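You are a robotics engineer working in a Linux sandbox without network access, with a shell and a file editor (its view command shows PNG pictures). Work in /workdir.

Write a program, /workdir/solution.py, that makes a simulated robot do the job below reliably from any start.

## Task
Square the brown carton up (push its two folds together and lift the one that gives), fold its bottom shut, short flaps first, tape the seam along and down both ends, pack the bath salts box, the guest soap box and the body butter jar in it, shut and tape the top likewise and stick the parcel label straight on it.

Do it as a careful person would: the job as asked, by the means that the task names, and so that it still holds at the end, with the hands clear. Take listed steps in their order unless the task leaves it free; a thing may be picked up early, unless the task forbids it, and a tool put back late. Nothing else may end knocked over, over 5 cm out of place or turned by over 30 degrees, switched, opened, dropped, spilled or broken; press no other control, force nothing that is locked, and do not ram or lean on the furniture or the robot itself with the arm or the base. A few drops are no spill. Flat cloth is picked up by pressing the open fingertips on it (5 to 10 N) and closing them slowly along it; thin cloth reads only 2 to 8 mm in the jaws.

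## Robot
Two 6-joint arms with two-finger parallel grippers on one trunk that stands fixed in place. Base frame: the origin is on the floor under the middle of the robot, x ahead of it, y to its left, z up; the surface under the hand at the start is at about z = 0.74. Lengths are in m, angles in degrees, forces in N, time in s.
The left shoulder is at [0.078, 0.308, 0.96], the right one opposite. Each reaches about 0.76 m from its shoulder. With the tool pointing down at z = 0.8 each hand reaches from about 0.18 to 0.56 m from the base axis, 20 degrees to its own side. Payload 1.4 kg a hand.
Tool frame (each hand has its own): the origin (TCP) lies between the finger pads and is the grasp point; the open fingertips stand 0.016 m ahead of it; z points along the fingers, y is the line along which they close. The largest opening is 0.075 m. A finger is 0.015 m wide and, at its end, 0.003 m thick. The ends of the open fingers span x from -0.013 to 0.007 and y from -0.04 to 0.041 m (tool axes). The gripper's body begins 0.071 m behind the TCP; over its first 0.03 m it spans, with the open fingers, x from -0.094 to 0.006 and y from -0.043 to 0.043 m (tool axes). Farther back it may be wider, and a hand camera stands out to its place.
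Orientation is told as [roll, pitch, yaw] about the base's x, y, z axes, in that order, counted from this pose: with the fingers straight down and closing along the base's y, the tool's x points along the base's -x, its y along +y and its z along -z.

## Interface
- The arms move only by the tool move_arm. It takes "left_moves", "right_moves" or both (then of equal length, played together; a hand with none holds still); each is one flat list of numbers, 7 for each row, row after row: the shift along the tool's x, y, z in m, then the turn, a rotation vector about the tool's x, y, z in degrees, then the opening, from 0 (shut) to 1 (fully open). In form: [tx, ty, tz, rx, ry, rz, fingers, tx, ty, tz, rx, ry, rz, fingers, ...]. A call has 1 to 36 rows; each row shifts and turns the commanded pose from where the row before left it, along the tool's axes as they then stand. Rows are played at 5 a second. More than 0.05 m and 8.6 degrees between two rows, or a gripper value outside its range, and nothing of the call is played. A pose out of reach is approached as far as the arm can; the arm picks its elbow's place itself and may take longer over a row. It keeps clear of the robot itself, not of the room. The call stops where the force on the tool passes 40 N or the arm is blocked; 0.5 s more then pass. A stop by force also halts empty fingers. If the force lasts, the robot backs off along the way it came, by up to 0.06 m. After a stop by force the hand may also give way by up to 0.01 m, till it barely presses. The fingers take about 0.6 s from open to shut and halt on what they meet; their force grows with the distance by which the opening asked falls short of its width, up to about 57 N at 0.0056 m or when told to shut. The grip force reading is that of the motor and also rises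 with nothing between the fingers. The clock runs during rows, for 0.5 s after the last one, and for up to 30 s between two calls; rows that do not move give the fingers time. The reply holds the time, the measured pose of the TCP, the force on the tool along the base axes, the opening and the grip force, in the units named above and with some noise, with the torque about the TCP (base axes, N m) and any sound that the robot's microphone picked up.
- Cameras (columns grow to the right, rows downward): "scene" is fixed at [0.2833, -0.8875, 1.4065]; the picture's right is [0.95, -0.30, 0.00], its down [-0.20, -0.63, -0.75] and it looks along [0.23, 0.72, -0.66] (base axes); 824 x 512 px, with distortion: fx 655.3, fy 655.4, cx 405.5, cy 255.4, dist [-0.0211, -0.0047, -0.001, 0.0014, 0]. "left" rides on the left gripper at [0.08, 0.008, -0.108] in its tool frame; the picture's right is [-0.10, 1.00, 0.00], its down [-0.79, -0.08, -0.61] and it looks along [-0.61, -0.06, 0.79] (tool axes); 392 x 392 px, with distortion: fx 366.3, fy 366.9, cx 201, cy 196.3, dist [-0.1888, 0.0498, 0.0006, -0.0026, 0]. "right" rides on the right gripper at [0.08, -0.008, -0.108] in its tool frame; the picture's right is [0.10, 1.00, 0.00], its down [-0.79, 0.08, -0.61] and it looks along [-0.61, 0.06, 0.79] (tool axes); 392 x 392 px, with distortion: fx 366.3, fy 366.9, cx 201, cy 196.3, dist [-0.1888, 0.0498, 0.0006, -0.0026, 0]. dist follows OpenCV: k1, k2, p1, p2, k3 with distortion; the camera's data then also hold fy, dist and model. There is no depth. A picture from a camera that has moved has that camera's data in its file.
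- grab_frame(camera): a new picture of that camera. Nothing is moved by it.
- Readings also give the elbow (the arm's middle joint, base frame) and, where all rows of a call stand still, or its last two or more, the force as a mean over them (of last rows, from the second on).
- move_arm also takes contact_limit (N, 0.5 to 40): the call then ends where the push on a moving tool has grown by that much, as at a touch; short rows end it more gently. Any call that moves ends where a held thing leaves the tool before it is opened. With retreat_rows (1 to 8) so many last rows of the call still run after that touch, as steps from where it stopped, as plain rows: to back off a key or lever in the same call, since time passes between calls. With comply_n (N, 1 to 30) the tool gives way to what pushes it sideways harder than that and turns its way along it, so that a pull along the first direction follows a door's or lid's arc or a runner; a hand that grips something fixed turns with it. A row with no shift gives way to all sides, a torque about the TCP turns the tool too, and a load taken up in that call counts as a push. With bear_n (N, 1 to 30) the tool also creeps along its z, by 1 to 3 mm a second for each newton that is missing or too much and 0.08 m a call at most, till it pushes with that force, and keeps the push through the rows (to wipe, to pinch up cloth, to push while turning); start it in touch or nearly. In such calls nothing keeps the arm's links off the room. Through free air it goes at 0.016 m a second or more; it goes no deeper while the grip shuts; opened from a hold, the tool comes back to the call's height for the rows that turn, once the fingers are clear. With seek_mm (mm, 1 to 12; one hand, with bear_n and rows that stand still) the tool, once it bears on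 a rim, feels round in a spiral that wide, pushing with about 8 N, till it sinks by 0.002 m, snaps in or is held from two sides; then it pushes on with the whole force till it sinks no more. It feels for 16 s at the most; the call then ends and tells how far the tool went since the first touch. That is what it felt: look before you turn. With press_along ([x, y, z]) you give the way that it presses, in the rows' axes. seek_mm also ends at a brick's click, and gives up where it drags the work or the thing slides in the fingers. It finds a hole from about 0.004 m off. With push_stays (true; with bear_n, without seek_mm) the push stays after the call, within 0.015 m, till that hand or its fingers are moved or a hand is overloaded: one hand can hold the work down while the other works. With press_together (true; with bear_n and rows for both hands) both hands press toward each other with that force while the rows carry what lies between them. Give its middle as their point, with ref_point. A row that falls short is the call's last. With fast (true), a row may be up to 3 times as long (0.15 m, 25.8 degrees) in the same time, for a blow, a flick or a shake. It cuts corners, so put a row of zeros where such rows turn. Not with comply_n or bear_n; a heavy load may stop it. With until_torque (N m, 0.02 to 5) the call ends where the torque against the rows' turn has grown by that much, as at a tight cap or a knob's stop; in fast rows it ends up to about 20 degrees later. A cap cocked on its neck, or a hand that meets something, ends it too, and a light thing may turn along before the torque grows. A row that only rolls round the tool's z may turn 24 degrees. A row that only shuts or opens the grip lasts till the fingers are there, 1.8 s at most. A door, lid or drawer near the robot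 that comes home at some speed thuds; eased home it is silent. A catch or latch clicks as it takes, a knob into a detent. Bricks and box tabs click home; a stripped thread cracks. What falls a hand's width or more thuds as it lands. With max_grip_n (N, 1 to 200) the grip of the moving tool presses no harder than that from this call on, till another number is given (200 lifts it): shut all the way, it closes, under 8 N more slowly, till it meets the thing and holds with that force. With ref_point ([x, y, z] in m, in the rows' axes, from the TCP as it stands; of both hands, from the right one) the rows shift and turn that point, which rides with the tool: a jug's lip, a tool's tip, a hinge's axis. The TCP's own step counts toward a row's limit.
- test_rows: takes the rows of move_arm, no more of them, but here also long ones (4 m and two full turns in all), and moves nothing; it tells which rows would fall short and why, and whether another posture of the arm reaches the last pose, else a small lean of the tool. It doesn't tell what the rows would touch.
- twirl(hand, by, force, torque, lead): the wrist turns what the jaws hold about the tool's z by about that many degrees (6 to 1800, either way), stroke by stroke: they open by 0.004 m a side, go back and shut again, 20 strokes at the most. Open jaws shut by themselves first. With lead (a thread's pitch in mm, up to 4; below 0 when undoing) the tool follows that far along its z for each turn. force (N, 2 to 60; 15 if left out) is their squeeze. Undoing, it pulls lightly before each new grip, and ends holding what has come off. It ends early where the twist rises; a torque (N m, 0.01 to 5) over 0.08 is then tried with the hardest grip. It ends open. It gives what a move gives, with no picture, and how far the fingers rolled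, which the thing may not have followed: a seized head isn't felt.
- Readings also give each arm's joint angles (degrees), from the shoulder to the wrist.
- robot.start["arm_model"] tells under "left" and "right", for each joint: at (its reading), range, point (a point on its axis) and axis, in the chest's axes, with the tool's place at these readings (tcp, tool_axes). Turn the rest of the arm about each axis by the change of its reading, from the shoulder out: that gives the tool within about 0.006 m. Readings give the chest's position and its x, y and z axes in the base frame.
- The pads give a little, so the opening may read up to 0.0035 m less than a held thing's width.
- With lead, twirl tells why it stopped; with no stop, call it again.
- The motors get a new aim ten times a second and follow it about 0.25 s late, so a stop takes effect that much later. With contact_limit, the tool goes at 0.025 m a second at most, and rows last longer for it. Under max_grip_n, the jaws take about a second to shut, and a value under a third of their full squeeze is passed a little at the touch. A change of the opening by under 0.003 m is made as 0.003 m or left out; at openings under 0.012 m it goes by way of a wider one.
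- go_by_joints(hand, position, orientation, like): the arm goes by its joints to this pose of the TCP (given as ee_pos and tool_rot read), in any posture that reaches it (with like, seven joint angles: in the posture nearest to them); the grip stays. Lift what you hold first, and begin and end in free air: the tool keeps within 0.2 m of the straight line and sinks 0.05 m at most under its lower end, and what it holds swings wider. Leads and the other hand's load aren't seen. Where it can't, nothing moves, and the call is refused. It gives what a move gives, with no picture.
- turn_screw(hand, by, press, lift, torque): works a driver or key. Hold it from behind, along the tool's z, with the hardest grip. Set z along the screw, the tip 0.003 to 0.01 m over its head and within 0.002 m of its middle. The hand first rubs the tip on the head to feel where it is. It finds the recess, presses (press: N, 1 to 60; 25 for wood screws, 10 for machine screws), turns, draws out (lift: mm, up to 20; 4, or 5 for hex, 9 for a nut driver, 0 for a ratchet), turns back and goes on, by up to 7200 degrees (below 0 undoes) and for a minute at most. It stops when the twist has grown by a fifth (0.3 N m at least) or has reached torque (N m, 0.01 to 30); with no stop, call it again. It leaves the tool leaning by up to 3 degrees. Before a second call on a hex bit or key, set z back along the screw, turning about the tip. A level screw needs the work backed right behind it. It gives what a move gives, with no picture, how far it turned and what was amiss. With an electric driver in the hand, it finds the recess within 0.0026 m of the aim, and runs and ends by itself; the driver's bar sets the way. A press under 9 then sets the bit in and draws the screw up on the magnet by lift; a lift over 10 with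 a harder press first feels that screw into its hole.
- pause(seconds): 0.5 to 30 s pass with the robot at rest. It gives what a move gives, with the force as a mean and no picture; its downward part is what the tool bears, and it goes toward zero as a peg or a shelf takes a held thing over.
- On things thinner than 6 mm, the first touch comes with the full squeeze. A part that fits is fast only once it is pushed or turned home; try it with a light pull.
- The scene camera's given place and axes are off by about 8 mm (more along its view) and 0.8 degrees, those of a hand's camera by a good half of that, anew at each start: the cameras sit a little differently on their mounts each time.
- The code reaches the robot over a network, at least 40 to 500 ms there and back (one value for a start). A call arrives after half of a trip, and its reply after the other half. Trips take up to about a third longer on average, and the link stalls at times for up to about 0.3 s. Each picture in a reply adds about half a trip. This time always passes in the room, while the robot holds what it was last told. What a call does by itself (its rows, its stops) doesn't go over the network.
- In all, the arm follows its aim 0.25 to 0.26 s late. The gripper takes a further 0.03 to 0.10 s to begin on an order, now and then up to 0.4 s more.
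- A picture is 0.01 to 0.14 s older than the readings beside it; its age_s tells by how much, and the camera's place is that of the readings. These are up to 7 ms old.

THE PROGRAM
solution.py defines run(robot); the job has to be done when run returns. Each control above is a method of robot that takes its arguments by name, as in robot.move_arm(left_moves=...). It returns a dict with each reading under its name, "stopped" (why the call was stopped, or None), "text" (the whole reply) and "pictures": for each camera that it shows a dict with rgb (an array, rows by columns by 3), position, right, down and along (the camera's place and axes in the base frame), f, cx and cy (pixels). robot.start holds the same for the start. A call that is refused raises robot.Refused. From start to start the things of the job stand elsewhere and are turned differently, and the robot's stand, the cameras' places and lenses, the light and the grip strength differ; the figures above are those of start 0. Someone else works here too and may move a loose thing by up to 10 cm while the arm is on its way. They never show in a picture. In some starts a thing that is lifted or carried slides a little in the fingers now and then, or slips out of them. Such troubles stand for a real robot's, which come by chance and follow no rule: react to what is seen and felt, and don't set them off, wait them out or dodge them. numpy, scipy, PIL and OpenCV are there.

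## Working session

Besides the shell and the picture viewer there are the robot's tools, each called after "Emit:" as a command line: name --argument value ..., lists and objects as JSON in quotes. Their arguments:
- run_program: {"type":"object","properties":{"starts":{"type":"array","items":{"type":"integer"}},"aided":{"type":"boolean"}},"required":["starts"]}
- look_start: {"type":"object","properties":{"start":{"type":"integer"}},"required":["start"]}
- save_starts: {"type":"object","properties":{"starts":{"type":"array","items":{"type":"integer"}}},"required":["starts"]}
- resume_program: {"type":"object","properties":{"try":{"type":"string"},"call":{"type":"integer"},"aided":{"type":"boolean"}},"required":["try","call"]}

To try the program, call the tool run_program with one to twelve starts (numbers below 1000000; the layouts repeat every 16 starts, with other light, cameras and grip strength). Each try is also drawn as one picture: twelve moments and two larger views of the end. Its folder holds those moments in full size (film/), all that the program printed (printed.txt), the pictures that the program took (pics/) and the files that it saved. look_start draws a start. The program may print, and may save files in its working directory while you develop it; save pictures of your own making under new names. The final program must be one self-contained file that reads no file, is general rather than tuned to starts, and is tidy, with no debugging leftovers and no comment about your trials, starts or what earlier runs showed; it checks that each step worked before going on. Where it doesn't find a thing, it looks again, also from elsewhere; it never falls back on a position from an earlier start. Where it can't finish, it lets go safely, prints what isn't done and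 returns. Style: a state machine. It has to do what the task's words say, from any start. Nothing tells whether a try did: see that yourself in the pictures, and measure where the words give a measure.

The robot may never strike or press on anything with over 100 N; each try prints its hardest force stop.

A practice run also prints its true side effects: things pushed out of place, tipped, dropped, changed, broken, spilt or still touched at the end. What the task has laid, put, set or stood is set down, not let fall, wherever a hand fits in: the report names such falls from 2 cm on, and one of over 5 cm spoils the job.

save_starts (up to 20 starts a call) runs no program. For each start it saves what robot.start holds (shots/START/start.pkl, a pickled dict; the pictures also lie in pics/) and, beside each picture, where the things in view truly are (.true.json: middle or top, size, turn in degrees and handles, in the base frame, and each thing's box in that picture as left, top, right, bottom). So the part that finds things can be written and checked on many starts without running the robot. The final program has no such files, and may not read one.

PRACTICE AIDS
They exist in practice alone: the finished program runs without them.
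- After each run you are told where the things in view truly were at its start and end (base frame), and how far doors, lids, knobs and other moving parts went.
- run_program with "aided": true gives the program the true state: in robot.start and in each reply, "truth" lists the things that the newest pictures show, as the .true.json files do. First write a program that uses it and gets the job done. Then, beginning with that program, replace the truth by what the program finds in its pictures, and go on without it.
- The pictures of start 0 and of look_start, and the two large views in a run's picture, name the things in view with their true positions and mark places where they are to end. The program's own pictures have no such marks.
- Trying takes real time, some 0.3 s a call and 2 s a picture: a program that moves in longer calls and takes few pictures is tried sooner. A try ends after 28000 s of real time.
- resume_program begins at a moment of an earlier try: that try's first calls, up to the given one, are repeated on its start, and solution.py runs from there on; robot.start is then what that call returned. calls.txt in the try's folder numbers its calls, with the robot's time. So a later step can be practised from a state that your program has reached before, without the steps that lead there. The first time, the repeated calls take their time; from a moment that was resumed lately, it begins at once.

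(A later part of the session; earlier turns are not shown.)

```bash
cd /workdir; cat p/a_geometry.py p/b_kinematics.py
```

```text
import collections
import contextlib
import copy
import itertools
import math

import cv2
import numpy as np
from scipy.optimize import least_squares
from scipy.spatial.transform import Rotation

# ---------------------------------------------------------------- geometry

UP = np.array([0.0, 0.0, 1.0])
DOWN = np.diag([-1.0, 1.0, -1.0])
TABLE = 0.74


def sind(a):
    return math.sin(math.radians(a))


def cosd(a):
    return math.cos(math.radians(a))


def norm(v):
    return float(np.linalg.norm(v))


def unit(v):
    return np.asarray(v, float) / norm(v)


def cross(a, b):
    return np.array([a[1] * b[2] - a[2] * b[1], a[2] * b[0] - a[0] * b[2], a[0] * b[1] - a[1] * b[0]], float)


def heading(a):
    return np.array([cosd(a), sind(a), 0.0])


def bearing(v):
    return math.degrees(math.atan2(v[1], v[0]))


def wrap(a, period=360):
    return (a + period / 2) % period - period / 2


def rot(v):
    return cv2.Rodrigues(np.radians(np.asarray(v, float)))[0]


def rotvec(R):
    return np.degrees(Rotation.from_matrix(R).as_rotvec())


def aim(z, y=None, x=None):
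    """Tool axes from the fingers' direction and either the closing line or the camera's side."""
    z = unit(z)
    y = cross(z, x) if y is None else np.asarray(y, float)
    y = unit(y - z * (z @ y))
    return np.column_stack([cross(y, z), y, z])


class Box:
    def __init__(self, centre, axes, half):
        self.centre, self.half = np.asarray(centre, float), np.asarray(half, float)
        self.axes = rot(axes * UP) if np.isscalar(axes) else axes

    def distance(self, points):
        d = np.abs((points - self.centre) @ self.axes) - self.half
        return np.sqrt((np.maximum(d, 0) ** 2).sum(-1)) + np.minimum(d.max(-1), 0)


# ---------------------------------------------------------------- the arms' shape and reach

LEFT, RIGHT = 1, -1
UPPER_ARM, FOREARM, FOREARM_BEND, WRIST = 0.264, 0.2522, 13.76, 0.074
TCP_FROM_WRIST = np.array([0.044, 0.0, 0.1663])
JOINT_LOW = np.array([-90.0, -25, 30, -88, 2, -118])
JOINT_HIGH = np.array([100.0, 118, 155, 88, 178, 118])
JOINT_WEIGHTS = np.array([2, 2, 1.5, 1, 1, 0.6])
JOINT_STIFFNESS = np.array([300, 350, 250, 15, 14.5, 15])
TIP = np.array([0.0, 0.0, 0.016])
PLATFORM, MAST = Box([0, 0, 0.8], 0, [0.175, 0.44, 0.09]), Box([-0.09, 0, 1.3], 0, [0.14, 0.13, 0.5])
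FINGER = np.array([(0.006, 0.0205, -0.045), (0.006, 0.0068, -0.0127), (0.005, 0.0025, 0.016), (0.004, 0, 0.016),
                   (-0.009, 0, 0.014), (-0.042, 0, -0.035)])
FOREARM_BALLS = 6
ARM_ERRORS = 27


def arm_base(side):
    return np.array([0.06, 0.3 * side, 0.96])


def inverse(side, p, R):
    """The six joint angles for a tool pose, or for many; beyond reach they run past their limits."""
    w, x, z = (p - R @ TCP_FROM_WRIST - arm_base(side)).T, R[..., 0].T, R[..., 2].T
    azimuth = np.arctan2(w[1], w[0])
    c, s = np.cos(azimuth), np.sin(azimuth)
    pitch, swing = np.arctan2(c * z[0] + s * z[1], z[2]) % math.tau, np.arcsin(np.clip(c * z[1] - s * z[0], -1, 1))
    r, h = np.hypot(w[0], w[1]) - 0.02 - WRIST * np.sin(pitch), w[2] - WRIST * np.cos(pitch)
    stretch = (r * r + h * h - UPPER_ARM ** 2 - FOREARM ** 2) / (2 * UPPER_ARM * FOREARM)
    bend = np.arccos(np.clip(stretch, -1, 0.995))
    shoulder = np.arctan2(r, h) - np.arctan2(FOREARM * np.sin(bend), UPPER_ARM + FOREARM * np.cos(bend))
    out, lateral = c * x[0] + s * x[1], c * x[1] - s * x[0]
    roll = np.arctan2(np.cos(swing) * lateral - np.sin(swing) * (out * np.sin(pitch) + x[2] * np.cos(pitch)),
                      out * np.cos(pitch) - x[2] * np.sin(pitch))
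    joints = [-side * azimuth, shoulder, bend - 3.5 * np.maximum(stretch - 0.995, 0), pitch - bend - shoulder,
              side * swing, -side * roll]
    return np.degrees(joints).T + [0, 0, FOREARM_BEND, -FOREARM_BEND, 90, 0]


def forward(side, joints):
    """Tool places, tool axes, and elbow, wrist pitch, wrist yaw and wrist motor places for rows of joint angles."""
    q = np.radians(np.atleast_2d(joints)).T[..., None]
    azimuth, pitch, swing, roll = -side * q[0], q[1] + q[2] + q[3], side * (q[4] - math.pi / 2), -side * q[5]
    out = np.hstack([np.cos(azimuth), np.sin(azimuth), 0 * azimuth])
    lateral = np.hstack([-np.sin(azimuth), np.cos(azimuth), 0 * azimuth])

    def link(a):
        return out * np.sin(a) + UP * np.cos(a)

    elbow = arm_base(side) + 0.02 * out + UPPER_ARM * link(q[1])
    wrist = elbow + FOREARM * link(q[1] + q[2] - math.radians(FOREARM_BEND))
    along, behind = link(pitch), link(pitch + math.pi / 2)
    z = np.cos(swing) * along + np.sin(swing) * lateral
    y0 = np.cos(swing) * lateral - np.sin(swing) * along
    R = np.stack([np.cos(roll) * behind + np.sin(roll) * y0, np.cos(roll) * y0 - np.sin(roll) * behind, z], -1)
    yaw_axis = wrist + WRIST * along
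    return yaw_axis + R @ TCP_FROM_WRIST, R, (elbow, wrist, yaw_axis, yaw_axis - 0.058 * behind)


def bending(side, joints):
    """How the joints may stand off their readings: one row of angles for each unknown of the calibration."""
    p, R, (_, wrist, yaw_axis, motor) = forward(side, joints)
    hand = p[0] + R[0] @ [-0.035, 0, -0.11]
    out = heading(-side * joints[0])
    levers = [0, (wrist[0] - arm_base(side)) @ out / 0.3, 0, (hand - wrist[0]) @ out / 0.12,
              side * unit(yaw_axis[0] - motor[0]) @ cross(hand - yaw_axis[0], UP) / 0.08, 0]
    angles = np.radians(joints - (JOINT_LOW + JOINT_HIGH) / 2)
    return np.vstack([2 * np.eye(6), 0.6 * np.diag(np.sin(angles)), 0.6 * np.diag(np.cos(angles)),
                      0.6 * np.diag(levers)[[1, 3, 4]]])


def calibrated(side, joints, errors):
    """The tool's true pose at these joint readings; the last six errors shift and turn the tool itself."""
    p, R, _ = forward(side, joints + errors[:-6] @ bending(side, joints))
    return p[0] + R[0] @ (0.005 * errors[-6:-3]), R[0] @ rot(0.4 * errors[-3:])


def give(side, joints, force, at):
    """By how much the soft joints give way to a force on this point of the hand."""
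    places, axes, _ = forward(side, joints + np.degrees(1e-3 * np.eye(7, 6, -1)))
    work = (places + axes @ at) @ force
    return np.degrees(1e3 * (work[1:] - work[0]) / JOINT_STIFFNESS)


def slack(joints):
    return np.minimum(joints - JOINT_LOW, JOINT_HIGH - joints)


def hand_balls(opening, tips=True):
    """Rows of (x, y, z, radius) in tool axes that outline the hand."""
    gap = 0.0375 * opening
    slices = ((0.016, 0.003, -0.008), (-0.005, 0.010, -0.027), (-0.03, 0.019, -0.05), (-0.055, 0.028, -0.07))
    balls = [(x, s * (gap + thick), z, 0) for z, thick, back in slices[0 if tips else 2:]
             for s in (-1, 1) for x in (0.006, back)]
    balls += [(-0.094, s * (gap + 0.012), -0.056, 0) for s in (-1, 1)]
    balls += [(x, y, z, 0) for x in (0.006, -0.044, -0.094) for y in (-0.045, 0, 0.045) for z in (-0.06, -0.09)]
    balls += [(-0.044, 0, -0.12, 0.032), (-0.044, 0, -0.16, 0.032)]
    balls += [(0.025, 0, -0.12, 0.005), (0.055, 0, -0.12, 0.005), (0.093, 0, -0.124, 0.02)]
    return np.array(balls)


def arm_parts(side, p, R, opening):
    """The arm as convex pieces: (points, radius) each."""
    elbow, wrist, yaw_axis, motor = (place[0] for place in forward(side, inverse(side, p, R))[2])
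    finger = np.vstack([FINGER, (0.006, 0, -0.07), (0.006, 0.03, -0.07), (-0.07, 0, -0.07), (-0.07, 0.03, -0.07)])
    finger = finger + [0, 0.0375 * opening, 0]
    slab = np.array([(x, y, z) for x in (-0.094, 0.006) for y in (-0.05, 0.05) for z in (-0.062, -0.09)])
    hand = [(finger, 0.003), (finger * [1, -1, 1], 0.003), (slab, 0.002), ([(-0.044, 0, -0.11), (-0.044, 0, -0.17)], 0.04),
            ([(0, 0, -0.12), (0.093, 0, -0.124)], 0.022)]
    limbs = [([wrist, yaw_axis, motor], 0.05), ([elbow, wrist], 0.05), ([arm_base(side), elbow], 0.055)]
    return [(p + np.array(points) @ R.T, radius) for points, radius in hand] + [(np.array(a), r) for a, r in limbs]


def arm_balls(side, joints, hand):
    """Centres and radii of balls along the forearm, the wrist and the hand, for rows of joint angles."""
    p, R, (elbow, wrist, yaw_axis, motor) = forward(side, joints)
    shares = np.linspace(0, 1, FOREARM_BALLS)[:, None]
    limbs = [elbow[:, None] + shares * (wrist - elbow)[:, None], np.stack([(wrist + yaw_axis) / 2, yaw_axis, motor], 1)]
    centres = np.concatenate(limbs + [p[:, None] + hand[:, :3] @ R.transpose(0, 2, 1)], 1)
    return centres, np.concatenate([[0.035] * FOREARM_BALLS, [0.04, 0.04, 0.035], hand[:, 3]])


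def arm_gap(ours, other):
    """Each of our balls' distance from the other arm's, less the room that the robot keeps between its arms."""
    (centres, radii), theirs = ours, other[0][0]
    squared = (centres ** 2).sum(-1)[..., None] + (theirs ** 2).sum(-1) - 2 * centres @ theirs.T
    forearm = (np.arange(len(radii)) < FOREARM_BALLS)[:, None] | (np.arange(len(theirs)) < FOREARM_BALLS)
    return (np.sqrt(np.maximum(squared, 0)) - other[1] - np.where(forearm, 0.045, 0.015)).min(-1) - radii


def clearance(side, joints, hand, boxes, other=None):
    """Each ball's distance from the table, the robot, the boxes and the other arm's balls."""
    centres, radii = arm_balls(side, joints, hand)
    d = np.min([centres[..., 2] - TABLE] + [box.distance(centres) for box in (PLATFORM, MAST, *boxes)], 0) - radii
    upper, beyond = centres[:, :1] - arm_base(side), centres[:, FOREARM_BALLS:] - arm_base(side)
    beside = beyond - upper * np.clip((beyond * upper).sum(-1, keepdims=True) / UPPER_ARM ** 2, -0.3, 1)
    d[:, FOREARM_BALLS:] = np.minimum(d[:, FOREARM_BALLS:], np.linalg.norm(beside, axis=-1) - radii[FOREARM_BALLS:] - 0.04)
    return d if other is None else np.minimum(d, arm_gap((centres, radii), other))


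def shadow(side, joints, eye, points):
    """For rows of joint angles: the share of the points that the arm hides from the eye."""
    centres, _ = arm_balls(side, joints, np.array([(-0.044, 0, -0.14, 0), (-0.044, 0, -0.07, 0), (0, 0, -0.03, 0)]))
    rays = (points - eye) / np.linalg.norm(points - eye, axis=1, keepdims=True)
    along = np.clip((centres - eye) @ rays.T, 0, np.linalg.norm(points - eye, axis=1))
    return (((centres - eye) ** 2).sum(-1)[..., None] - along ** 2 < 0.06 ** 2).any(1).mean(1)


def plan_route(side, start, goal, hand, boxes, other):
    """Joint way points from start to goal that keep clear, and by how much they fail to."""
    shares = np.linspace(0, 1, 9)[1:, None]
    ends = clearance(side, np.array([start, goal]), hand, boxes, other)
    end_places = arm_balls(side, np.array([start, goal]), hand)[0]

    def judge(vias):
        knots = np.concatenate([np.tile(start, (len(vias), 1, 1)), vias, np.tile(goal, (len(vias), 1, 1))], 1)
        legs = np.diff(knots, axis=1)
        joints = (knots[:, :-1, None] + shares * legs[:, :, None]).reshape(-1, 6)
        places = arm_balls(side, joints, hand)[0]
        need = np.minimum(0.035, (ends[:, None] + 0.3 * np.linalg.norm(places - end_places[:, None], axis=-1)).min(0))
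        room = clearance(side, joints, hand, boxes, other)
        lack = np.maximum(need - room, 0).max(1).reshape(len(vias), -1)
        hit = np.maximum(np.minimum(need - 0.01, 0.008) - room, 0).max(1).reshape(len(vias), -1)
        length = np.linalg.norm(legs * JOINT_WEIGHTS, axis=-1).sum(1)
        return length + 2000 * lack.sum(1) + 20000 * hit.sum(1), hit.max(1), lack.max(1)

    best = (start + np.array([[1 / 3], [2 / 3]]) * (goal - start))[None]
    scores = judge(best)
    if scores[2][0] > 0.003:
        random = np.random.default_rng(0)
        for spread in (35, 30, 20, 14, 9, 6, 4):
            noise = random.normal(size=(40, 2, 6)) + random.normal(size=(40, 1, 6))
            tries = best[random.integers(len(best), size=40)] + noise * spread * [0.4, 0.5, 0.6, 0.7, 0.6, 0.6]
            tries = np.concatenate([best, np.clip(tries, JOINT_LOW + 6, JOINT_HIGH - 6)])
            scores = judge(tries)
            order = np.argsort(scores[0])[:4]
            best, scores = tries[order], [s[order] for s in scores]
    return [*best[0], goal], scores[1][0]
```

```bash
cd /workdir; cat p/d_vision.py p/e_things.py
```

```text
# ---------------------------------------------------------------- fitting shapes to pictures

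COLOURS = {  # hue and its spread, range of saturation, range of value
    'white': (0, 180, 0, 0.17, 0.62, 1),
    'print': (0, 180, 0, 0.17, 0.3, 1),
    'paper': (0, 180, 0, 0.24, 0.45, 1),
    'dark': (0, 180, 0, 1, 0, 0.42),
    'teal': (180, 17, 0.28, 1, 0.2, 1),
    'purple': (274, 24, 0.2, 1, 0.2, 1),
    'pink': (340, 35, 0.14, 1, 0.12, 1),
    'green': (121, 41, 0.09, 0.45, 0.15, 0.85),
    'blue': (218, 20, 0.25, 1, 0.2, 1),
}


class Shape:
    """Edges (pairs of ends), boxes that hide what lies behind them, and (colour, points) where a colour is and is not."""

    def __init__(self, edges=(), solids=(), spots=(), gaps=()):
        self.edges, self.solids, self.spots, self.gaps = np.reshape(edges, (-1, 2, 3)), list(solids), list(spots), list(gaps)

    def __add__(self, other):
        return Shape(np.concatenate([self.edges, other.edges]), self.solids + other.solids, self.spots + other.spots,
                     self.gaps + other.gaps)

    def moved(self, p, R):
        return Shape(self.edges @ R.T + p, [Box(p + R @ b.centre, R @ b.axes, b.half) for b in self.solids],
                     *([(colour, points @ R.T + p) for colour, points in marks] for marks in (self.spots, self.gaps)))

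    def placed(self, x, y, yaw):
        return self.moved(np.array([x, y, 0]), rot(yaw * UP))

    def samples(self, spacing):
        """For points along the edges: which edge, and how far along it."""
        lengths = np.linalg.norm(self.edges[:, 1] - self.edges[:, 0], axis=1)
        counts = np.ceil(lengths / spacing).astype(int)
        which = np.repeat(np.arange(len(counts)), counts)
        return which, (np.arange(len(which)) - np.repeat(np.cumsum(counts) - counts, counts) + 0.5) / counts[which]

    def points(self, which, shares):
        return self.edges[which, 0] + shares[:, None] * (self.edges[which, 1] - self.edges[which, 0])

    def hides(self, eye, points):
        hidden = np.zeros(len(points), bool)
        for box in self.solids:
            start, rays = (eye - box.centre) @ box.axes, (points - eye) @ box.axes + 1e-9
            crossings = (np.array([-1, 1])[:, None, None] * np.maximum(box.half - 0.0008, 2e-4) - start) / rays
            enters, leaves = crossings.min(0).max(1), crossings.max(0).min(1)
            hidden |= (enters < leaves) & (enters < 0.998) & (leaves > 0)
        return hidden


class View:
    def __init__(self, picture, eye, axes):
        self.picture, self.eye, self.axes, self.arm = picture, eye, axes, None
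        self.rgb = cv2.GaussianBlur(np.asarray(picture['rgb'], np.float32), (0, 0), 0.7)
        self.tone = np.sqrt(self.rgb + 10)
        self.free = np.zeros(self.rgb.shape[:2], np.uint8)
        self.free[3:-3, 3:-3] = 1
        self.maps = {}

    def project(self, points, pose=None):
        eye, axes = pose or (self.eye, self.axes)
        local, lens = (points - eye) @ axes, self.picture
        x, y = (local[..., i] / np.maximum(local[..., 2], 1e-3) for i in (0, 1))
        k1, k2, p1, p2 = lens['dist'][:4]
        r2 = np.minimum(x * x + y * y, 1.2)
        k = 1 + k1 * r2 + k2 * r2 * r2
        return np.stack([lens['cx'] + lens['f'] * (x * k + 2 * p1 * x * y + p2 * (r2 + 2 * x * x)),
                         lens['cy'] + lens['fy'] * (y * k + 2 * p2 * x * y + p1 * (r2 + 2 * y * y))], -1)

    def cover(self, points, radius):
        """Leave out the part of the picture that this convex piece of the robot takes up."""
        points = np.concatenate([points + share * (points[:, None] - points) for share in (0, 0.25, 0.5)]).reshape(-1, 3)
        local = (points - self.eye) @ self.axes
        ahead = (local[:, 2] > 0.025) & (np.abs(local[:, :2]).max(1) < 1.3 * local[:, 2])
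        if ahead.any():
            ring = np.array([heading(a) for a in range(0, 360, 45)]) @ self.axes.T
            pixels = self.project((points[ahead, None] + radius * ring).reshape(-1, 3))
            cv2.fillConvexPoly(self.free, cv2.convexHull(pixels.astype(np.int32)), 0)

    def lookup(self, image, pixels):
        columns, rows = (np.clip(pixels[..., i] + 0.5, 0, image.shape[1 - i] - 1).astype(int) for i in (0, 1))
        return image[rows, columns]

    def evidence(self, kind, blur):
        """A colour's map, or for 'edge' one whose complex values hold twice the gradient's angle."""
        if (kind, blur) not in self.maps:
            if kind == 'edge':
                gx, gy = (cv2.Sobel(self.tone, cv2.CV_32F, *order) / 8 for order in ((1, 0), (0, 1)))
                image = np.dstack([(gx * gx - gy * gy).sum(2), 2 * (gx * gy).sum(2)])
                image /= np.linalg.norm(image, axis=2, keepdims=True) + 0.1
                image *= self.free[..., None]
                image = cv2.GaussianBlur(image, (0, 0), blur) - cv2.GaussianBlur(image, (0, 0), 4 * blur)
                image = (image[..., 0] + 1j * image[..., 1]) * math.hypot(1, blur / 1.2)
            else:
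                hue, spread, palest, fullest, darkest, lightest = COLOURS[kind]
                h, s, v = cv2.split(cv2.cvtColor(np.minimum(self.rgb / 255, 1), cv2.COLOR_RGB2HSV))
                image = (np.abs(wrap(h - hue)) <= spread) & (palest <= s) & (s <= fullest) & (darkest <= v) & (v <= lightest)
                image = cv2.GaussianBlur(image.astype(np.float32), (0, 0), blur) - 0.35
            self.maps[kind, blur] = image * self.free
        return self.maps[kind, blur]

    def redness(self, points, shape):
        """The log of red over blue at each point; not a number where it does not show."""
        pixels = self.project(points)
        red, _, blue = self.lookup(cv2.GaussianBlur(self.rgb, (0, 0), 1), pixels).T + 4
        return np.where((self.lookup(self.free, pixels) > 0) & ~shape.hides(self.eye, points), np.log(red / blue), np.nan)

    def seen_edges(self, shape, spacing):
        which, shares = shape.samples(spacing)
        keep = ~shape.hides(self.eye, shape.points(which, shares))
        which, shares = which[keep], shares[keep]
        points = shape.points(which, shares)
        along = self.project(shape.points(which, shares + 0.01)) - self.project(points)
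        return which, shares, points, along / (np.linalg.norm(along, axis=1, keepdims=True) + 1e-9)

    def score(self, shape, shifts, step):
        """How well the shape fits the picture when moved by each of the shifts."""
        _, _, points, along = self.seen_edges(shape, max(2 * step, 0.008))
        blur = max(1, round(0.5 * step * self.picture['f'] / norm(shape.edges.mean((0, 1)) - self.eye)))
        found = self.lookup(self.evidence('edge', blur), self.project(points + shifts[:, None]))
        total = -(found @ (along[:, 0] - 1j * along[:, 1]) ** 2).real * max(2 * step, 0.008) / 0.01
        for colour, spots in shape.spots:
            spots = spots[~shape.hides(self.eye, spots)]
            found = self.lookup(self.evidence(colour, blur), self.project(spots + shifts[:, None]))
            total += found.sum(1) * (0.6 if colour in ('white', 'print', 'dark') else 2)
        for colour, spots in shape.gaps:
            spots = spots[~shape.hides(self.eye, spots + 0.3 * (spots - self.eye))]
            total -= 4 * self.lookup(self.evidence(colour, blur), self.project(spots + shifts[:, None])).clip(min=0).sum(1)
        return total

    def colours(self, shape):
        """For each of the shape's spots that shows: whether it has its colour."""
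        found = [self.lookup(self.evidence(colour, 1), self.project(spots[~shape.hides(self.eye, spots)]))
                 for colour, spots in shape.spots]
        return [value > 0 for values in found for value in values if value]

    def profiles(self, pixels, along, offsets):
        """The tone across an edge at each of its pixels, as a mean over a short stretch of it."""
        lines = pixels[:, None] + offsets[:, None] * (along[:, ::-1] * [1, -1])[:, None]
        return np.mean([cv2.remap(self.tone, (lines + k * along[:, None]).astype(np.float32), None, cv2.INTER_LINEAR)
                        for k in (-4, -2, 0, 2, 4)], 0)

    def support(self, shape):
        """What speaks for the shape's edges, less what speaks against them."""
        _, _, pixels, along = self.free_edges(shape, 0.008)
        if not len(pixels):
            return 0.0
        profile = self.profiles(pixels, along, np.arange(-2, 3.0))
        return (np.minimum(np.linalg.norm(profile[:, 2:] - profile[:, :-2], axis=-1).max(1), 2) / 2 - 0.4).sum()

    def free_edges(self, shape, spacing):
        which, shares, points, along = self.seen_edges(shape, spacing)
        pixels = self.project(points)
        keep = self.lookup(self.free, pixels) > 0
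        return which[keep], shares[keep], pixels[keep], along[keep]

    def match(self, shape, reach):
        """The picture's edge next to each visible point of the shape's edges, sought `reach` pixels across it, or more when near."""
        which, shares, pixels, along = self.free_edges(shape, 0.005)
        zoom = np.clip(0.33 / norm(shape.edges.mean((0, 1)) - self.eye), 1, 2.5)
        reach = round(4 * zoom * reach) / 4
        across, offsets = along[:, ::-1] * [1, -1], np.arange(-reach - 1.25, reach + 1.3, 0.25)
        if not len(pixels):
            return which, shares, pixels, across, np.zeros(0, bool)
        profile = self.profiles(pixels, along, offsets)
        slope, offsets = np.linalg.norm(profile[:, 8:] - profile[:, :-8], axis=-1), offsets[5:-5]
        peaks = slope[:, 1:-1] * (slope[:, 1:-1] >= np.maximum(slope[:, 2:], slope[:, :-2]))
        best = (np.sqrt(peaks) * np.exp(-0.5 * (offsets / reach) ** 2)).argmax(1)
        return which, shares, pixels + offsets[best, None] * across, across / zoom, peaks[np.arange(len(best)), best] > 0.45


def grid(reach, step, depth=0):
    steps = np.arange(-round(reach / step), round(reach / step) + 1) * step
    return np.array([(x, y, z) for x in steps for y in steps for z in (steps if depth else [0])])


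def near(likely, errors):
    return lambda x: (x - likely) / errors


def adjust(model, x, prior, matches, tolerances):
    """Change x so that the edges of model(x) = (shape, views' poses) fall on their matches and prior(x) stays small."""
    def misses(x):
        shape, poses = model(x)
        return np.concatenate([((view.project(shape.points(which, shares), pose) - pixels) * across)[strong].sum(1)
                               for (view, (which, shares, pixels, across, strong)), pose in zip(matches, poses)]
                              + [prior(x)])

    trust = np.concatenate([np.full(m[4].sum(), 30 / max(m[4].sum(), 60)) for _, m in matches])
    miss, change = misses(x), np.zeros(len(x))
    slopes = np.column_stack([(misses(x + step) - miss) / 1e-5 for step in 1e-5 * np.eye(len(x))])
    for tolerance in tolerances:
        weights = np.ones(len(miss))
        weights[:len(trust)] = trust / (1 + ((miss + slopes @ change)[:len(trust)] / tolerance) ** 2)
        change = -np.linalg.solve(slopes.T * weights @ slopes, slopes.T * weights @ miss)
    return x + change


def refine(model, x, prior, views, reaches=(5, 3, 2, 2)):
    """Match and adjust in turn. Gives x and the share of the edges that fit."""
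    for reach in (*reaches, 0):
        shape, poses = model(x)
        for view, pose in zip(views, poses):
            view.eye, view.axes = pose
        matches = [(view, view.match(shape, reach or 1.5)) for view in views]
        if reach:
            x = adjust(model, x, prior, matches, [reach, reach / 2, reach / 3, reach / 3])
    strong = np.concatenate([match[4] for _, match in matches])
    return x, strong.sum() / max(len(strong), 0.3 * len(shape.samples(0.005)[0]))


def refine_place(make, x, errors, views):
    """Refine the place of the shape make(x), with each camera a little free. Also gives the views as they then stand."""
    def model(z):
        return make(z[:len(x)]), [(view.eye + shift, view.axes) for view, shift in zip(views, z[len(x):].reshape(-1, 3))]

    z, aligned = np.concatenate([x, np.zeros(3 * len(views))]), [copy.copy(view) for view in views]
    errors = np.concatenate([errors, np.repeat([0.004 if view.arm else 0.002 for view in views], 3)])
    z, share = refine(model, z, near(z, errors), aligned)
    return z[:len(x)], share, aligned


def search(make, views, centre, reach, others, step):
    """Places (x, y and one of `others`) of the shape make(place) round the centre, with their scores, best first."""
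    shifts, found = grid(reach, step), []
    for other in others:
        shape = make(np.array([*centre[:2], *other], float))
        scores = sum(view.score(shape, shifts, step) for view in views)
        for _ in range(3):
            best = scores.argmax()
            found.append((scores[best], np.array([*(centre[:2] + shifts[best, :2]), *other], float)))
            scores[np.linalg.norm(shifts - shifts[best], axis=1) < 3.5 * step] = -np.inf
    return sorted(found, key=lambda pair: -pair[0])


def locate(make, views, centre, reach, others, errors, step=0.008, screens=()):
    """The best place of a shape, and the share of its edges and of its colours that the pictures show there."""
    def shape(x):
        return make(x) + Shape(solids=screens)

    fits = [refine_place(shape, x, errors, views) for _, x in search(shape, views, centre, reach, others, step)[:4]]
    place, share, views = max(fits, key=lambda fit: sum(view.score(shape(fit[0]), np.zeros((1, 3)), 0.003)[0] for view in fit[2]))
    colours = [right for view in views for right in view.colours(shape(place))]
    return place, share, np.mean(colours) if colours else float(not make(place).spots)


# ---------------------------------------------------------------- what the things look like

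TRAY_FLOOR, LABEL_HEIGHT = TABLE + 0.004, TABLE + 0.075
SIZES = {'salts': (0.12, 0.052, 0.038), 'soap': (0.078, 0.05, 0.03), 'jar': (0.05, 0.05, 0.04)}
LABEL = (0.114, 0.076)
LONG, SHORT, DEEP, FLAP, CARD = 0.24, 0.17, 0.101, 0.086, 0.004
FLAT_SKEW, TAPE = 2.2, 0.048
SEAM = np.array([(-0.125, 0, -0.035), (-0.125, 0, 0.003), (0.125, 0, 0.003), (0.125, 0, -0.035)])
END_TAPE = np.array([(0.125, 0, -depth) for depth in np.linspace(0.01, 0.035, 6)])
ROLLER, ROLLER_RADIUS, GUN_HEIGHT = np.array([0.2303, -0.034, 0]), 0.0125, 0.029


def chain(points):
    return list(zip(points, points[1:]))


def outline(length, width, z):
    return chain([(length * i / 2, width * j / 2, z) for i, j in ((1, 1), (-1, 1), (-1, -1), (1, -1), (1, 1))])


def circle(radius, z, count=16):
    return np.array([radius * heading(360 * i / count) + z * UP for i in range(count + 1)])


def dots(xs, ys, z):
    return np.array([(x, y, z) for x in xs for y in ys])


def printed_box(size, colour):
    length, width, height = size
    top, xs, stripes = TRAY_FLOOR + height, length * np.linspace(-0.42, 0.42, 7), width * np.array([-0.43, 0.43])
    posts = [(a, (*a[:2], TRAY_FLOOR)) for a, _ in outline(length, width, top)]
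    return Shape(outline(length, 0.7 * width, top) + posts, [Box([0, 0, top - height / 2], 0, np.divide(size, 2))],
                 [('print', dots(xs, width * np.array([-0.27, 0.27]), top)), (colour, dots(xs, stripes, top))],
                 [(colour, dots(np.outer((-1, 1), length / 2 + np.array([0.008, 0.016, 0.024])).ravel(), stripes, top))])


def jar_shape():
    radius, top = SIZES['jar'][0] / 2, TRAY_FLOOR + SIZES['jar'][2]
    return Shape(chain(circle(radius, top)), [Box([0, 0, top - 0.02], yaw, [0.018, 0.018, 0.02]) for yaw in (0, 45)],
                 [('white', circle(0.02, top, 10)), ('pink', circle(radius, top - 0.024, 10))])


def label_shape():
    """The label on its feeder; it overhangs toward -x."""
    return Shape(outline(*LABEL, LABEL_HEIGHT), [Box([0.026, 0, TABLE + 0.036], 0, [0.059, 0.06, 0.036])],
                 [('white', dots(np.linspace(-0.05, 0.05, 6), (-0.033, 0, 0.033), LABEL_HEIGHT)),
                  ('dark', dots(np.linspace(-0.02, 0.07, 5), (-0.048, 0.048), LABEL_HEIGHT))])


def tray_shape():
    places = np.linspace(-0.09, 0.09, 7)
    return Shape(outline(0.2, 0.21, TABLE + 0.011), [Box([0, 0, TABLE], 0, [0.1, 0.105, 0.004])],
                 [('green', dots(places, places, TRAY_FLOOR))])


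def fingers_shape():
    """The open fingers' outline as the hand's camera sees it, in tool axes."""
    line = FINGER + [0, 0.0375, 0]
    return Shape(chain(line) + chain(line * [1, -1, 1]))


def gun_shape():
    """The tape gun on its side, from the middle of its handle."""
    hub, roller = np.array([0.1244, 0.027, TABLE + 0.0557]), np.array([0.2303, -0.034, TABLE + 0.055])
    edges = outline(0.129, 0.017, TABLE + 0.047) + outline(0.129, 0.017, TABLE + 0.011)
    edges += chain(hub + circle(0.0542, 0, 24)) + chain(hub + circle(0.0378, 0, 24)) + chain(roller + circle(0.0125, 0, 12))
    solids = [Box([0, 0, TABLE + 0.029], 0, [0.0645, 0.0085, 0.018]), Box(roller - 0.027 * UP, 0, [0.012, 0.012, 0.027]),
              *(Box(hub - 0.027 * UP, yaw, [0.05, 0.021, 0.027]) for yaw in (0, 45, 90, 135))]
    return Shape(edges, solids, [('blue', dots(np.linspace(-0.055, 0.055, 20), [0], TABLE + 0.047)),
                                 ('blue', hub + circle(0.028, 0, 10)), ('dark', roller + circle(0.005, 0, 4))])


def leaflet_shape(lean=27):
    """The leaflet's board, from the middle of its foot; it leans toward +x."""
    board = Shape(outline(0.297, 0.42, 0), [Box([0, 0, -0.06], 0, [0.148, 0.21, 0.06])],
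                  [('paper', dots((-0.14, 0.14), np.linspace(-0.2, 0.2, 11), 0)),
                   ('paper', dots(np.linspace(-0.1, 0.1, 5), (-0.203, 0.203), 0))])
    R = rot([0, lean - 90, 0])
    return board.moved(TABLE * UP + 0.1485 * R[:, 0], R)


class Carton:
    """The carton's pose and folds. Its own axes: u along the long walls, v across them, w through the tube.

    Walls and their upper flaps are numbered 0 (at -v), 1 (at +u), 2 (at +v) and 3 (at -u); `lower` is the angle of the
    other four flaps. A lying carton rests on wall 0 and is placed by that wall's middle.
    """

    def __init__(self, x, y, yaw, skew=90.0, flaps=(0, 0, 0, 0), lower=0, lying=False):
        self.yaw, self.skew, self.flaps, self.lower, self.lying = yaw, skew, np.array(flaps, float), lower, lying
        self.shut = min(flaps) > 89
        self.u, self.v = heading(yaw), UP if lying else heading(yaw + 90)
        self.axes = np.column_stack([self.u, self.v, cross(self.u, self.v)])
        self.place = np.array([x, y, TABLE])
        self.slant = cosd(skew) * self.u + sind(skew) * self.v
        self.middle = self.place + (CARD * UP + SHORT / 2 * self.slant if lying
                                    else (DEEP / 2 + (CARD / 2 if lower else FLAP)) * UP)
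        self.rim = self.middle + DEEP / 2 * self.axes[:, 2]

    def ways(self):
        """The angles of upper and lower flaps that it may have, whichever end is up."""
        return {(tuple(self.flaps), self.lower), ((self.lower,) * 4, 90 * self.shut)} if self.shut != bool(self.lower) \
            else [(self.flaps, self.lower)]

    def surrounds(self, place):
        return Box(self.place, self.yaw, [LONG / 2, SHORT / 2, 1]).distance(np.array([*place[:2], TABLE])) < 0

    def wall(self, i):
        """A wall's middle, its axes (along, outward, through the tube), its length and its depth."""
        along, side = (self.u, self.slant, -self.u, -self.slant)[i], (-self.slant, self.u, self.slant, -self.u)[i]
        out = cross(along, self.axes[:, 2])
        return (self.middle + side * (SHORT, LONG)[i % 2] / 2 + out * CARD / 2, np.column_stack([along, out, self.axes[:, 2]]),
                (LONG, SHORT)[i % 2], DEEP - 2 * CARD * (i % 2))

    def on_flap(self, i, angle, radius, along=0.0):
        """A point on the outer face of upper flap i, were it folded by this angle."""
        middle, axes, _, depth = self.wall(i)
        return middle + axes @ ([along, 0, depth / 2] + rot([angle, 0, 0]) @ [0, CARD / 2, radius])

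    def panels(self):
        boxes = []
        for i in range(4):
            middle, axes, length, depth = self.wall(i)
            boxes.append(Box(middle, axes, [length / 2, CARD / 2, depth / 2]))
            for end, angle in ((1, self.flaps[i]), (-1, self.lower)):
                bent = axes * [1, 1, end] @ rot([angle, 0, 0])
                boxes.append(Box(middle + end * depth / 2 * axes[:, 2] + FLAP / 2 * bent[:, 2], bent,
                                 [length / 2 - 0.003, CARD / 2, FLAP / 2]))
        return boxes

    def bulk(self):
        """One box round it all."""
        corners = (self.shape().edges.reshape(-1, 3) - self.middle) @ self.axes
        low, high = corners.min(0), corners.max(0)
        return Box(self.middle + self.axes @ (low + high) / 2, self.axes, (high - low) / 2)

    def shape(self, flap=None):
        """The whole carton, or only the free edge of one upper flap. Only tape keeps the flaps shut, so then that shows."""
        boxes = self.panels()
        edges = [box.centre + (PANEL_EDGES[:6 if i % 3 else 8] * box.half) @ box.axes.T for i, box in enumerate(boxes)]
        if flap is not None:
            return Shape(edges[3 * flap + 1][2:4], boxes)
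        if self.shut:
            edges[1::3] = [chain(self.rim + (SEAM + [0, side, 0]) @ self.axes.T) for side in (-TAPE / 2, TAPE / 2)] * 2
        return Shape(np.concatenate(edges), boxes)


PANEL_EDGES = np.array([[(a[0], face, a[1]), (b[0], face, b[1])] for a, b in chain([(1, -1), (1, 1), (-1, 1), (-1, -1), (1, -1)])
                        for face in (-1, 1)])
SHAPES = {'salts': printed_box(SIZES['salts'], 'teal'), 'soap': printed_box(SIZES['soap'], 'purple'), 'jar': jar_shape(),
          'label': label_shape(), 'tray': tray_shape(), 'gun': gun_shape(), 'leaflet': leaflet_shape(),
          'flat': Carton(0, 0, 0, skew=FLAT_SKEW, lying=True).shape()}
```

```bash
cd /workdir; cat p/f_eyes.py p/g_survey.py
```

```text
# ---------------------------------------------------------------- looking

USUAL_POSTURES = np.array([(20.0, 20, 85, 70, 90, 0), (45.0, 45, 70, 45, 90, 0), (-10.0, 30, 90, 55, 90, 0)])


def picture_pose(picture):
    left, _, right = np.linalg.svd(np.column_stack([picture[key] for key in ('right', 'down', 'along')]))
    return np.array(picture['position'], float), left @ right


class Eyes:
    def __init__(self, hands):
        self.hands, self.random = hands, np.random.default_rng(0)
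        self.scene = self.given = picture_pose(hands.robot.start['pictures']['scene'])
        self.mounts, self.errors = {}, np.zeros(2 * ARM_ERRORS + 6)
        for arm in (hands.left, hands.right):
            (eye, axes), (p, R) = picture_pose(hands.robot.start['pictures'][arm.name]), arm.reading
            self.mounts[arm] = (R.T @ (eye - p), R.T @ axes)

    def camera(self, arm, p, R):
        return p + R @ self.mounts[arm][0], R @ self.mounts[arm][1]

    def view(self, arm=None):
        """A new picture from this arm's camera, or from the scene camera."""
        name = arm.name if arm else 'scene'
        picture = self.hands.robot.grab_frame(camera=name)['pictures'][name]
        view = View(picture, *(self.camera(arm, arm.p, arm.R) if arm else self.scene))
        view.arm, view.joints = arm, arm and arm.joints
        for each in (self.hands.left, self.hands.right):
            parts = arm_parts(each.side, each.p, each.R, each.width / 0.075)
            for points, radius in parts[:3] if each is arm else parts:
                view.cover(points, radius + (0 if each is arm else 0.008))
        return view

    def viewpoints(self, arm, target, boxes, distances=(0.33, 0.5), lowest=45, facing=UP):
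        """Rows of joint angles at which the arm is clear and its camera has the target, which faces it, above the fingertips."""
        count = 6000
        turns = self.random.uniform((0, 0, 0), (360, 90 - lowest, 360), (count, 3))
        axes = Rotation.from_euler('ZYZ', turns, degrees=True).as_matrix() @ DOWN
        axes = axes[axes[:, :, 2] @ facing < -0.5]
        eyes = target - axes @ unit([0, -0.1, 1]) * self.random.uniform(*distances, (len(axes), 1))
        R = axes @ self.mounts[arm][1].T
        joints = inverse(arm.side, eyes - R @ self.mounts[arm][0], R)
        joints = joints[slack(joints).min(1) > 9][:400]
        return joints[clearance(arm.side, joints, arm.shape(1.0), boxes, self.hands.other(arm).balls()).min(1) > 0.035]

    def go_to(self, arm, joints, boxes):
        places, axes, _ = forward(arm.side, joints)
        arm.trim = np.zeros(6)
        self.hands.go(arm, self.hands.route(arm, (places[0], axes[0], 1.0), boxes))
        arm.idle = True

    def look(self, target, boxes, arms, spread=(0.1, 0.12, 0.05), **options):
        """Pictures from the scene camera and from these hands, which go where they hide little of the target."""
        points, eyes = target + grid(1, 1, depth=True) * spread, [self.scene[0]]
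        for arm in arms:
            rows = self.viewpoints(arm, target, boxes, **options)
            if not len(rows):
                continue
            cost = np.linalg.norm((rows - arm.joints) * JOINT_WEIGHTS, axis=1) + 4 * np.maximum(rows[:, 0] - 25, 0)
            cost += 400 * sum(shadow(arm.side, rows, eye, points) for eye in eyes)
            other = self.hands.other(arm)
            if len(eyes) > 1 or len(arms) == 1:
                cost += [400 * shadow(other.side, other.joints, self.camera(arm, p, R)[0], points)[0]
                         for p, R in zip(*forward(arm.side, rows)[:2])]
            for row in rows[cost.argsort()[:4]]:
                with contextlib.suppress(NoWay):
                    self.go_to(arm, row, boxes)
                    break
            eyes.append(self.camera(arm, arm.p, arm.R)[0])
        return self.glance(*arms)

    def glance(self, *arms):
        self.hands.wait(0.5)
        return [self.view(arm) for arm in (None, *arms)]

    def views_round(self, arm, targets, boxes, **options):
        """One picture of each target, from postures that differ as much as they can."""
        chosen, views = [], []
        for target in targets:
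            rows = self.viewpoints(arm, target, boxes, **options)
            if len(rows):
                gaps = [np.linalg.norm((rows - other) * JOINT_WEIGHTS, axis=1) for other in chosen or [arm.joints]]
                chosen.append(rows[np.min(gaps, 0).argmax() if chosen else gaps[0].argmin()])
        while chosen:
            joints = chosen.pop(np.linalg.norm((chosen - arm.joints) * JOINT_WEIGHTS, axis=1).argmin())
            with contextlib.suppress(NoWay):
                self.go_to(arm, joints, boxes)
                self.hands.wait(0.5)
                views.append(self.view(arm))
        return views

    def fit_mount(self, arm, views):
        """Place the camera on its hand by the fingers, which alone stay sharp in the mean of its pictures."""
        mean = View(dict(views[0].picture, rgb=np.mean([view.picture['rgb'] for view in views], 0)), *self.mounts[arm])
        shifts = grid(0.016, 0.002, depth=True)
        eye = mean.eye - shifts[mean.score(fingers_shape(), shifts, 0.002).argmax()]
        eye, share = refine(lambda x: (fingers_shape(), [(x, mean.axes)]), eye, near(eye, 0.005), [mean], (2, 1.2, 0.8, 0.8))
        if share > 0.7:
            self.mounts[arm] = (eye, mean.axes)

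    def calibrate(self, views, places, rough=False):
        """Fit the arms' errors, the scene camera and the things' places together, so that all pictures agree."""
        arms, names, given = (self.hands.left, self.hands.right), list(places), self.given

        def split(x):
            errors, scene, things = np.split(x, [2 * ARM_ERRORS, 2 * ARM_ERRORS + 6])
            return (dict(zip(arms, errors.reshape(2, -1))), (given[0] + 0.008 * scene[:3], given[1] @ rot(0.7 * scene[3:])),
                    dict(zip(names, things.reshape(-1, 3))))

        def model(x):
            errors, scene, things = split(x)
            return together(things), [self.camera(view.arm, *calibrated(view.arm.side, view.joints, errors[view.arm]))
                                      if view.arm else scene for view in views]

        def prior(x):
            """All errors are small, and those at the fingertips are some millimetres."""
            tips = [calibrated(arm.side, joints, errors)[0] - forward(arm.side, joints)[0][0]
                    for arm, errors in split(x)[0].items() for joints in USUAL_POSTURES]
            return np.concatenate([x[:len(self.errors)], np.ravel(tips) / 0.008, stay(x[len(self.errors):])])

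        x = np.concatenate([self.errors, *places.values()])
        stay = near(x[len(self.errors):], np.tile([0.03, 0.03, 8], len(names)))
        for view, pose in zip(views, model(x)[1]):
            view.eye, view.axes = pose
        if rough:
            matches = [(view, view.match(together({name: line_up(name, places[name], view) for name in names}), 6))
                       for view in views]
            for _ in range(2):
                x = adjust(model, x, prior, matches, [30, 15, 8, 4, 3, 3])
        x, share = refine(model, x, prior, views, (6, 4, 3) if rough else (5, 3, 2, 2))
        errors, self.scene, things = split(x)
        self.errors = x[:len(self.errors)]
        for arm in arms:
            arm.correct(errors[arm])
        places.update(things)
        return share


def together(places):
    return sum((SHAPES[name].placed(*place) for name, place in places.items()), Shape())


def line_up(name, place, view):
    """Where a thing shows in a picture whose camera is not calibrated yet; out of the way if it hardly shows."""
    shape = SHAPES[name].placed(*place)
    if view.lookup(view.free, view.project(shape.edges[:, 0])).mean() < 0.3:
        return place + [0, 5, 0]
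    return search(lambda x: SHAPES[name].placed(*x), [view], place, 0.066, place[2] + np.arange(-9, 10, 3)[:, None], 0.006)[0][1]


def showing(views, place, least=0.5):
    """The views that show the table round this place, the clearest first."""
    points = np.array([*place[:2], TABLE + 0.02]) + grid(0.1, 0.05)
    shares = {view: view.lookup(view.free, view.project(points)).mean() for view in views}
    return sorted((view for view in views if shares[view] > least), key=lambda view: -shares[view])


def find(name, views, centre, reach, step=0.006, screens=(), height=0.0):
    yaws = {'jar': [0], 'label': range(-50, 51, 10), 'leaflet': range(-30, 31, 5), 'gun': range(-90, 91, 8),
            'flat': range(-135, -44, 3)}.get(name, range(0, 180, 5))
    shape = SHAPES[name].moved(height * UP, np.eye(3))
    return locate(lambda x: shape.placed(*x), views, centre, reach, [[yaw] for yaw in yaws], (0.02, 0.02, 10), step, screens)


def find_carton(views, likely, reach, turns, skews=None):
    """The carton that fits the pictures best among those that stand or lie like the likely one, and how well it does."""
    def carton(x):
        return Carton(*x[:4], x[4:], likely.lower, likely.lying)

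    def support(x, seen, flap=None):
        shape = carton(x).shape(flap)
        return sum(view.support(shape) for view in seen)

    def best_of(tries):
        fits = [refine_place(lambda x: carton(x).shape(), x, [0.02, 0.02, 5, 5, 5, 5, 5, 5], views) for x in tries]
        return max(fits, key=lambda fit: support(fit[0], fit[2]))

    others = [(likely.yaw + turn, skew, *likely.flaps) for turn in turns for skew in skews or [likely.skew]]
    first, _, aligned = best_of(x for _, x in search(lambda x: carton(x).shape(), views, likely.place, reach, others, 0.008)[:5])
    x = first
    for flap in () if likely.lying else (0, 2, 1, 3):
        tries = [np.where(np.arange(8) == 4 + flap, angle, x) for angle in range(-12, 93, 4)]
        x = max(tries, key=lambda x: support(x, aligned, flap) - 0.2 * abs(x[4 + flap] - likely.flaps[flap]))
    x, share, aligned = best_of([x for x in (x, first) if min(x[[4, 6]]) < 62] + [np.array([*first[:3], 90, 90, 90, 90, 90])])
    return carton(x), support(x, aligned), share


def tape_share(views, carton, points):
    """The share of these points of the seam (in the carton's axes) that are more orange than the card beside them."""
    shape = carton.shape()
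    views = refine_place(lambda x: shape, [], [], views)[2]

    def redness(view, aside):
        return view.redness(carton.rim + (points + [0, aside, 0]) @ carton.axes.T, shape)

    gains = np.array([redness(view, 0.012 * side) - redness(view, 0.038 * side) for view in views for side in (-1, 1)])
    return (gains > np.where(points[:, 2] < 0, 0.075, 0.25)).any(0).mean()


# ---------------------------------------------------------------- the table and what stands on it

ITEMS = ('salts', 'soap', 'jar')
UNSEEN = [Box([0.55, 0, 0.76], 0, [0.35, 0.9, 0.08]), Box([0.85, -0.3, 0.85], 0, [0.24, 0.6, 0.17])]


class NotFound(Trouble):
    """No picture shows the thing."""


def on_table(place, height=0.0):
    return np.array([place[0], place[1], TABLE + height])


def plain(share, colours):
    """Whether a fit is good enough to be trusted."""
    return share + 0.5 * min(colours, 0.6) > 0.85


class Bench:
    """Where things stand: (x, y, yaw) by name, and the carton."""

    def __init__(self, hands, eyes):
        self.hands, self.eyes = hands, eyes
        self.places, self.homes, self.carton, self.grip, self.views = {}, {}, None, None, []
        self.alarm = np.zeros(2)

    def boxes(self, *without):
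        """What the arms have to keep clear of."""
        boxes = [Box(self.eyes.scene[0], 0, [0.06] * 3)]
        if not self.homes:
            return boxes + UNSEEN
        boxes += together({name: place for name, place in self.places.items() if name not in without}).solids
        boxes.append(Box(on_table(self.homes['leaflet']) + [0.3, -0.5, 0], 0, [0.27, 0.3, 0.13]))
        return boxes + ([] if 'carton' in without else [self.carton.bulk()])

    def work_place(self, room, nearest=0.45):
        """Where the carton's middle is `room` from the tray, as near to the arms as the table and the leaflet allow."""
        tray, leaflet = self.homes['tray'], self.homes['leaflet']
        y = SHAPES['tray'].placed(*tray).edges[..., 1].min() - room
        foot = leaflet[0] - (y - leaflet[1]) * math.tan(math.radians(leaflet[2]))
        return np.array([min(max(nearest, tray[0] - 0.025), foot - 0.18), y])

    def seek(self, name, arm, centre, reach, views, step=0.012):
        """Find a thing in one of the pictures, or else in new ones from elsewhere."""
        for fresh in range(4):
            for view in views:
                place, *quality = find(name, [view], centre, reach, step)
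                if plain(*quality):
                    return place
            target = on_table(centre) + fresh * 0.04 * heading(120 * fresh)
            views = self.eyes.views_round(arm, [target] * (1 + bool(fresh)), self.boxes(), distances=(0.42, 0.55), lowest=55)
        raise NotFound('the ' + name + ' was not found')

    def survey(self):
        """Find all things, and calibrate the arms and the cameras on them."""
        eyes, left, right, places = self.eyes, self.hands.left, self.hands.right, {}
        for arm in (left, right):
            self.hands.park(arm, self.boxes())
        views = eyes.glance()
        places['flat'] = self.seek('flat', right, np.array([0.45, -0.15]), 0.3, views[:1])
        across = heading(places['flat'][2])
        middle = on_table(places['flat']) + 0.085 * across
        places['tray'] = self.seek('tray', left, middle - 0.35 * across, 0.2, views[:1])
        targets = [on_table(places['tray'], 0.03) + [0.05, 0, 0], middle]
        views += eyes.views_round(right, [targets[0]] * 4 + [targets[1]] * 6, self.boxes())
        places['gun'] = self.seek('gun', right, middle + 0.31 * across - [0.05, 0, 0], 0.22, [])
        hub = on_table(places['gun'], 0.03) + 0.09 * heading(places['gun'][2])
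        views += eyes.views_round(right, [hub] * 3, self.boxes(), distances=(0.3, 0.42), lowest=55)
        views += eyes.views_round(left, [targets[0]] * 6 + [targets[1]] * 4, self.boxes())
        for arm in (left, right):
            eyes.fit_mount(arm, [view for view in views if view.arm is arm])
        eyes.calibrate(views, places, rough=True)
        aside = {'tray': places.pop('tray')}
        for name, centre, reach in (*((item, aside['tray'], 0.14) for item in ITEMS),
                                    ('label', aside['tray'] + [0.17, 0, 0], 0.18)):
            places[name], *quality = find(name, showing(views, centre)[:6], centre, reach)
            if not plain(*quality):
                places[name] = self.seek(name, left, centre, reach + 0.08, [], 0.008)
        if eyes.calibrate(views, places) < 0.6:
            raise Trouble('the pictures do not agree with each other')
        aside['tray'] = find('tray', showing(views, aside['tray'])[:6], aside['tray'], 0.02)[0]
        behind = middle + [0.27, 0, 0]
        aside['leaflet'] = find('leaflet', views[:1] + showing(views[1:], behind, 0.3)[:5], behind, 0.2, 0.012)[0]
        self.carton = Carton(*places.pop('flat'), skew=FLAT_SKEW, lying=True)
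        self.places = {**places, **aside}
        self.homes = dict(self.places)

    def see(self, name):
        """Look where a thing stands now, farther round if it is not where it was."""
        old, left, right = self.places.get(name, self.homes[name]), self.hands.left, self.hands.right
        for attempt in range(6):
            target = on_table(old, 0.03) + 0.09 * heading(old[2]) * (name == 'gun') + 0.1 * heading(90 * attempt) * (attempt > 1)
            inside = self.carton.surrounds(target)
            views = self.eyes.look(target, self.boxes(), (right,) if inside or name == 'gun' else (left, right),
                                   spread=(0.06, 0.06, 0.02), distances=(0.33, 0.5), lowest=76 if inside else 55)
            place, *quality = find(name, views, old, 0.11 + 0.03 * attempt, screens=self.carton.panels())
            log('SEE', name, I((place - old) * [1000, 1000, 1]), np.round(quality, 2), true_miss(self, name, place))
            if plain(*quality):
                self.places[name] = place
                return place
        raise NotFound('the ' + name + ' was not found')

    def is_news(self, place):
        """A thing that seems again to have been moved to the same place has deceived the eye."""
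        last, self.alarm = self.alarm, place[:2]
        return norm(place[:2] - last) > 0.008

    def confirm(self, name, arm):
        """With the hand about to touch a thing: has it been moved meanwhile?"""
        old = self.places[name]
        place, share, colours = find(name, self.eyes.glance(arm), old, 0.11, screens=self.carton.panels())
        log('CONFIRM', name, I((place - old) * [1000, 1000, 1]), np.round([share, colours], 2), true_miss(self, name, place))
        turned = name != 'jar' and abs(wrap(place[2] - old[2], 180)) > 12
        if share > 0.8 and colours > 0.5 and (turned or norm((place - old)[:2]) > 0.012) and self.is_news(place):
            self.places[name] = place
            raise Trouble('the ' + name + ' has been moved')

    def see_carton(self):
        """Look at the carton. If it is not about as expected, try the other ways in which it can stand or lie."""
        for _ in range(3):
            likely = self.carton
            self.views = views = self.eyes.look(likely.middle + 0.05 * UP, self.boxes(), (self.hands.right, self.hands.left),
                                                distances=(0.38, 0.56))
            carton, support, share = find_carton(views, likely, 0.11, range(-24, 25, 6))
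            if share < 0.6 or support < 120:
                log('DOUBT', cstr(carton), round(support), round(share, 2))
                fits = [find_carton(views, Carton(*likely.place[:2], -90, 90, flaps, lower, lying), 0.2, turns, skews)
                        for flaps, lower in likely.ways()
                        for lying, turns, skews in ((True, range(-45, 46, 9), (FLAT_SKEW, 15, 30, 45, 65, 88)),
                                                    (False, range(-60, 120, 9), [90] if lower else (60, 75, 90)))]
                carton, support, share = max([(carton, support, share), *fits], key=lambda fit: fit[1])
            log('CARTON', cstr(carton), round(support), round(share, 2), true_miss(self, 'carton', carton))
            self.carton = carton
            if share >= 0.55 and support >= 120:
                return carton
            self.carton = likely
        raise NotFound('the carton was not found')

    def see_right_end(self):
        end = self.carton.rim + LONG / 2 * self.carton.u - 0.02 * UP
        return self.eyes.views_round(self.hands.right, [end] * 2, self.boxes(), distances=(0.25, 0.42), lowest=20, facing=self.carton.u)

    def confirm_carton(self, *arms):
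        """Settle the hands next to the carton: has it been moved meanwhile?"""
        self.hands.settle(*arms)
        views, old = self.eyes.glance(*arms), self.carton
        carton, support, share = find_carton(views, old, 0.11, range(-18, 19, 6))
        before = sum(view.support(old.shape()) for view in views)
        log('CONFIRM', cstr(carton), round(support), round(before), round(share, 2), true_miss(self, 'carton', carton))
        if share > 0.6 and support > before + 100 and norm(carton.place - old.place) > 0.02 and self.is_news(carton.place):
            self.carton = carton
            raise Trouble('the carton has been moved')
```

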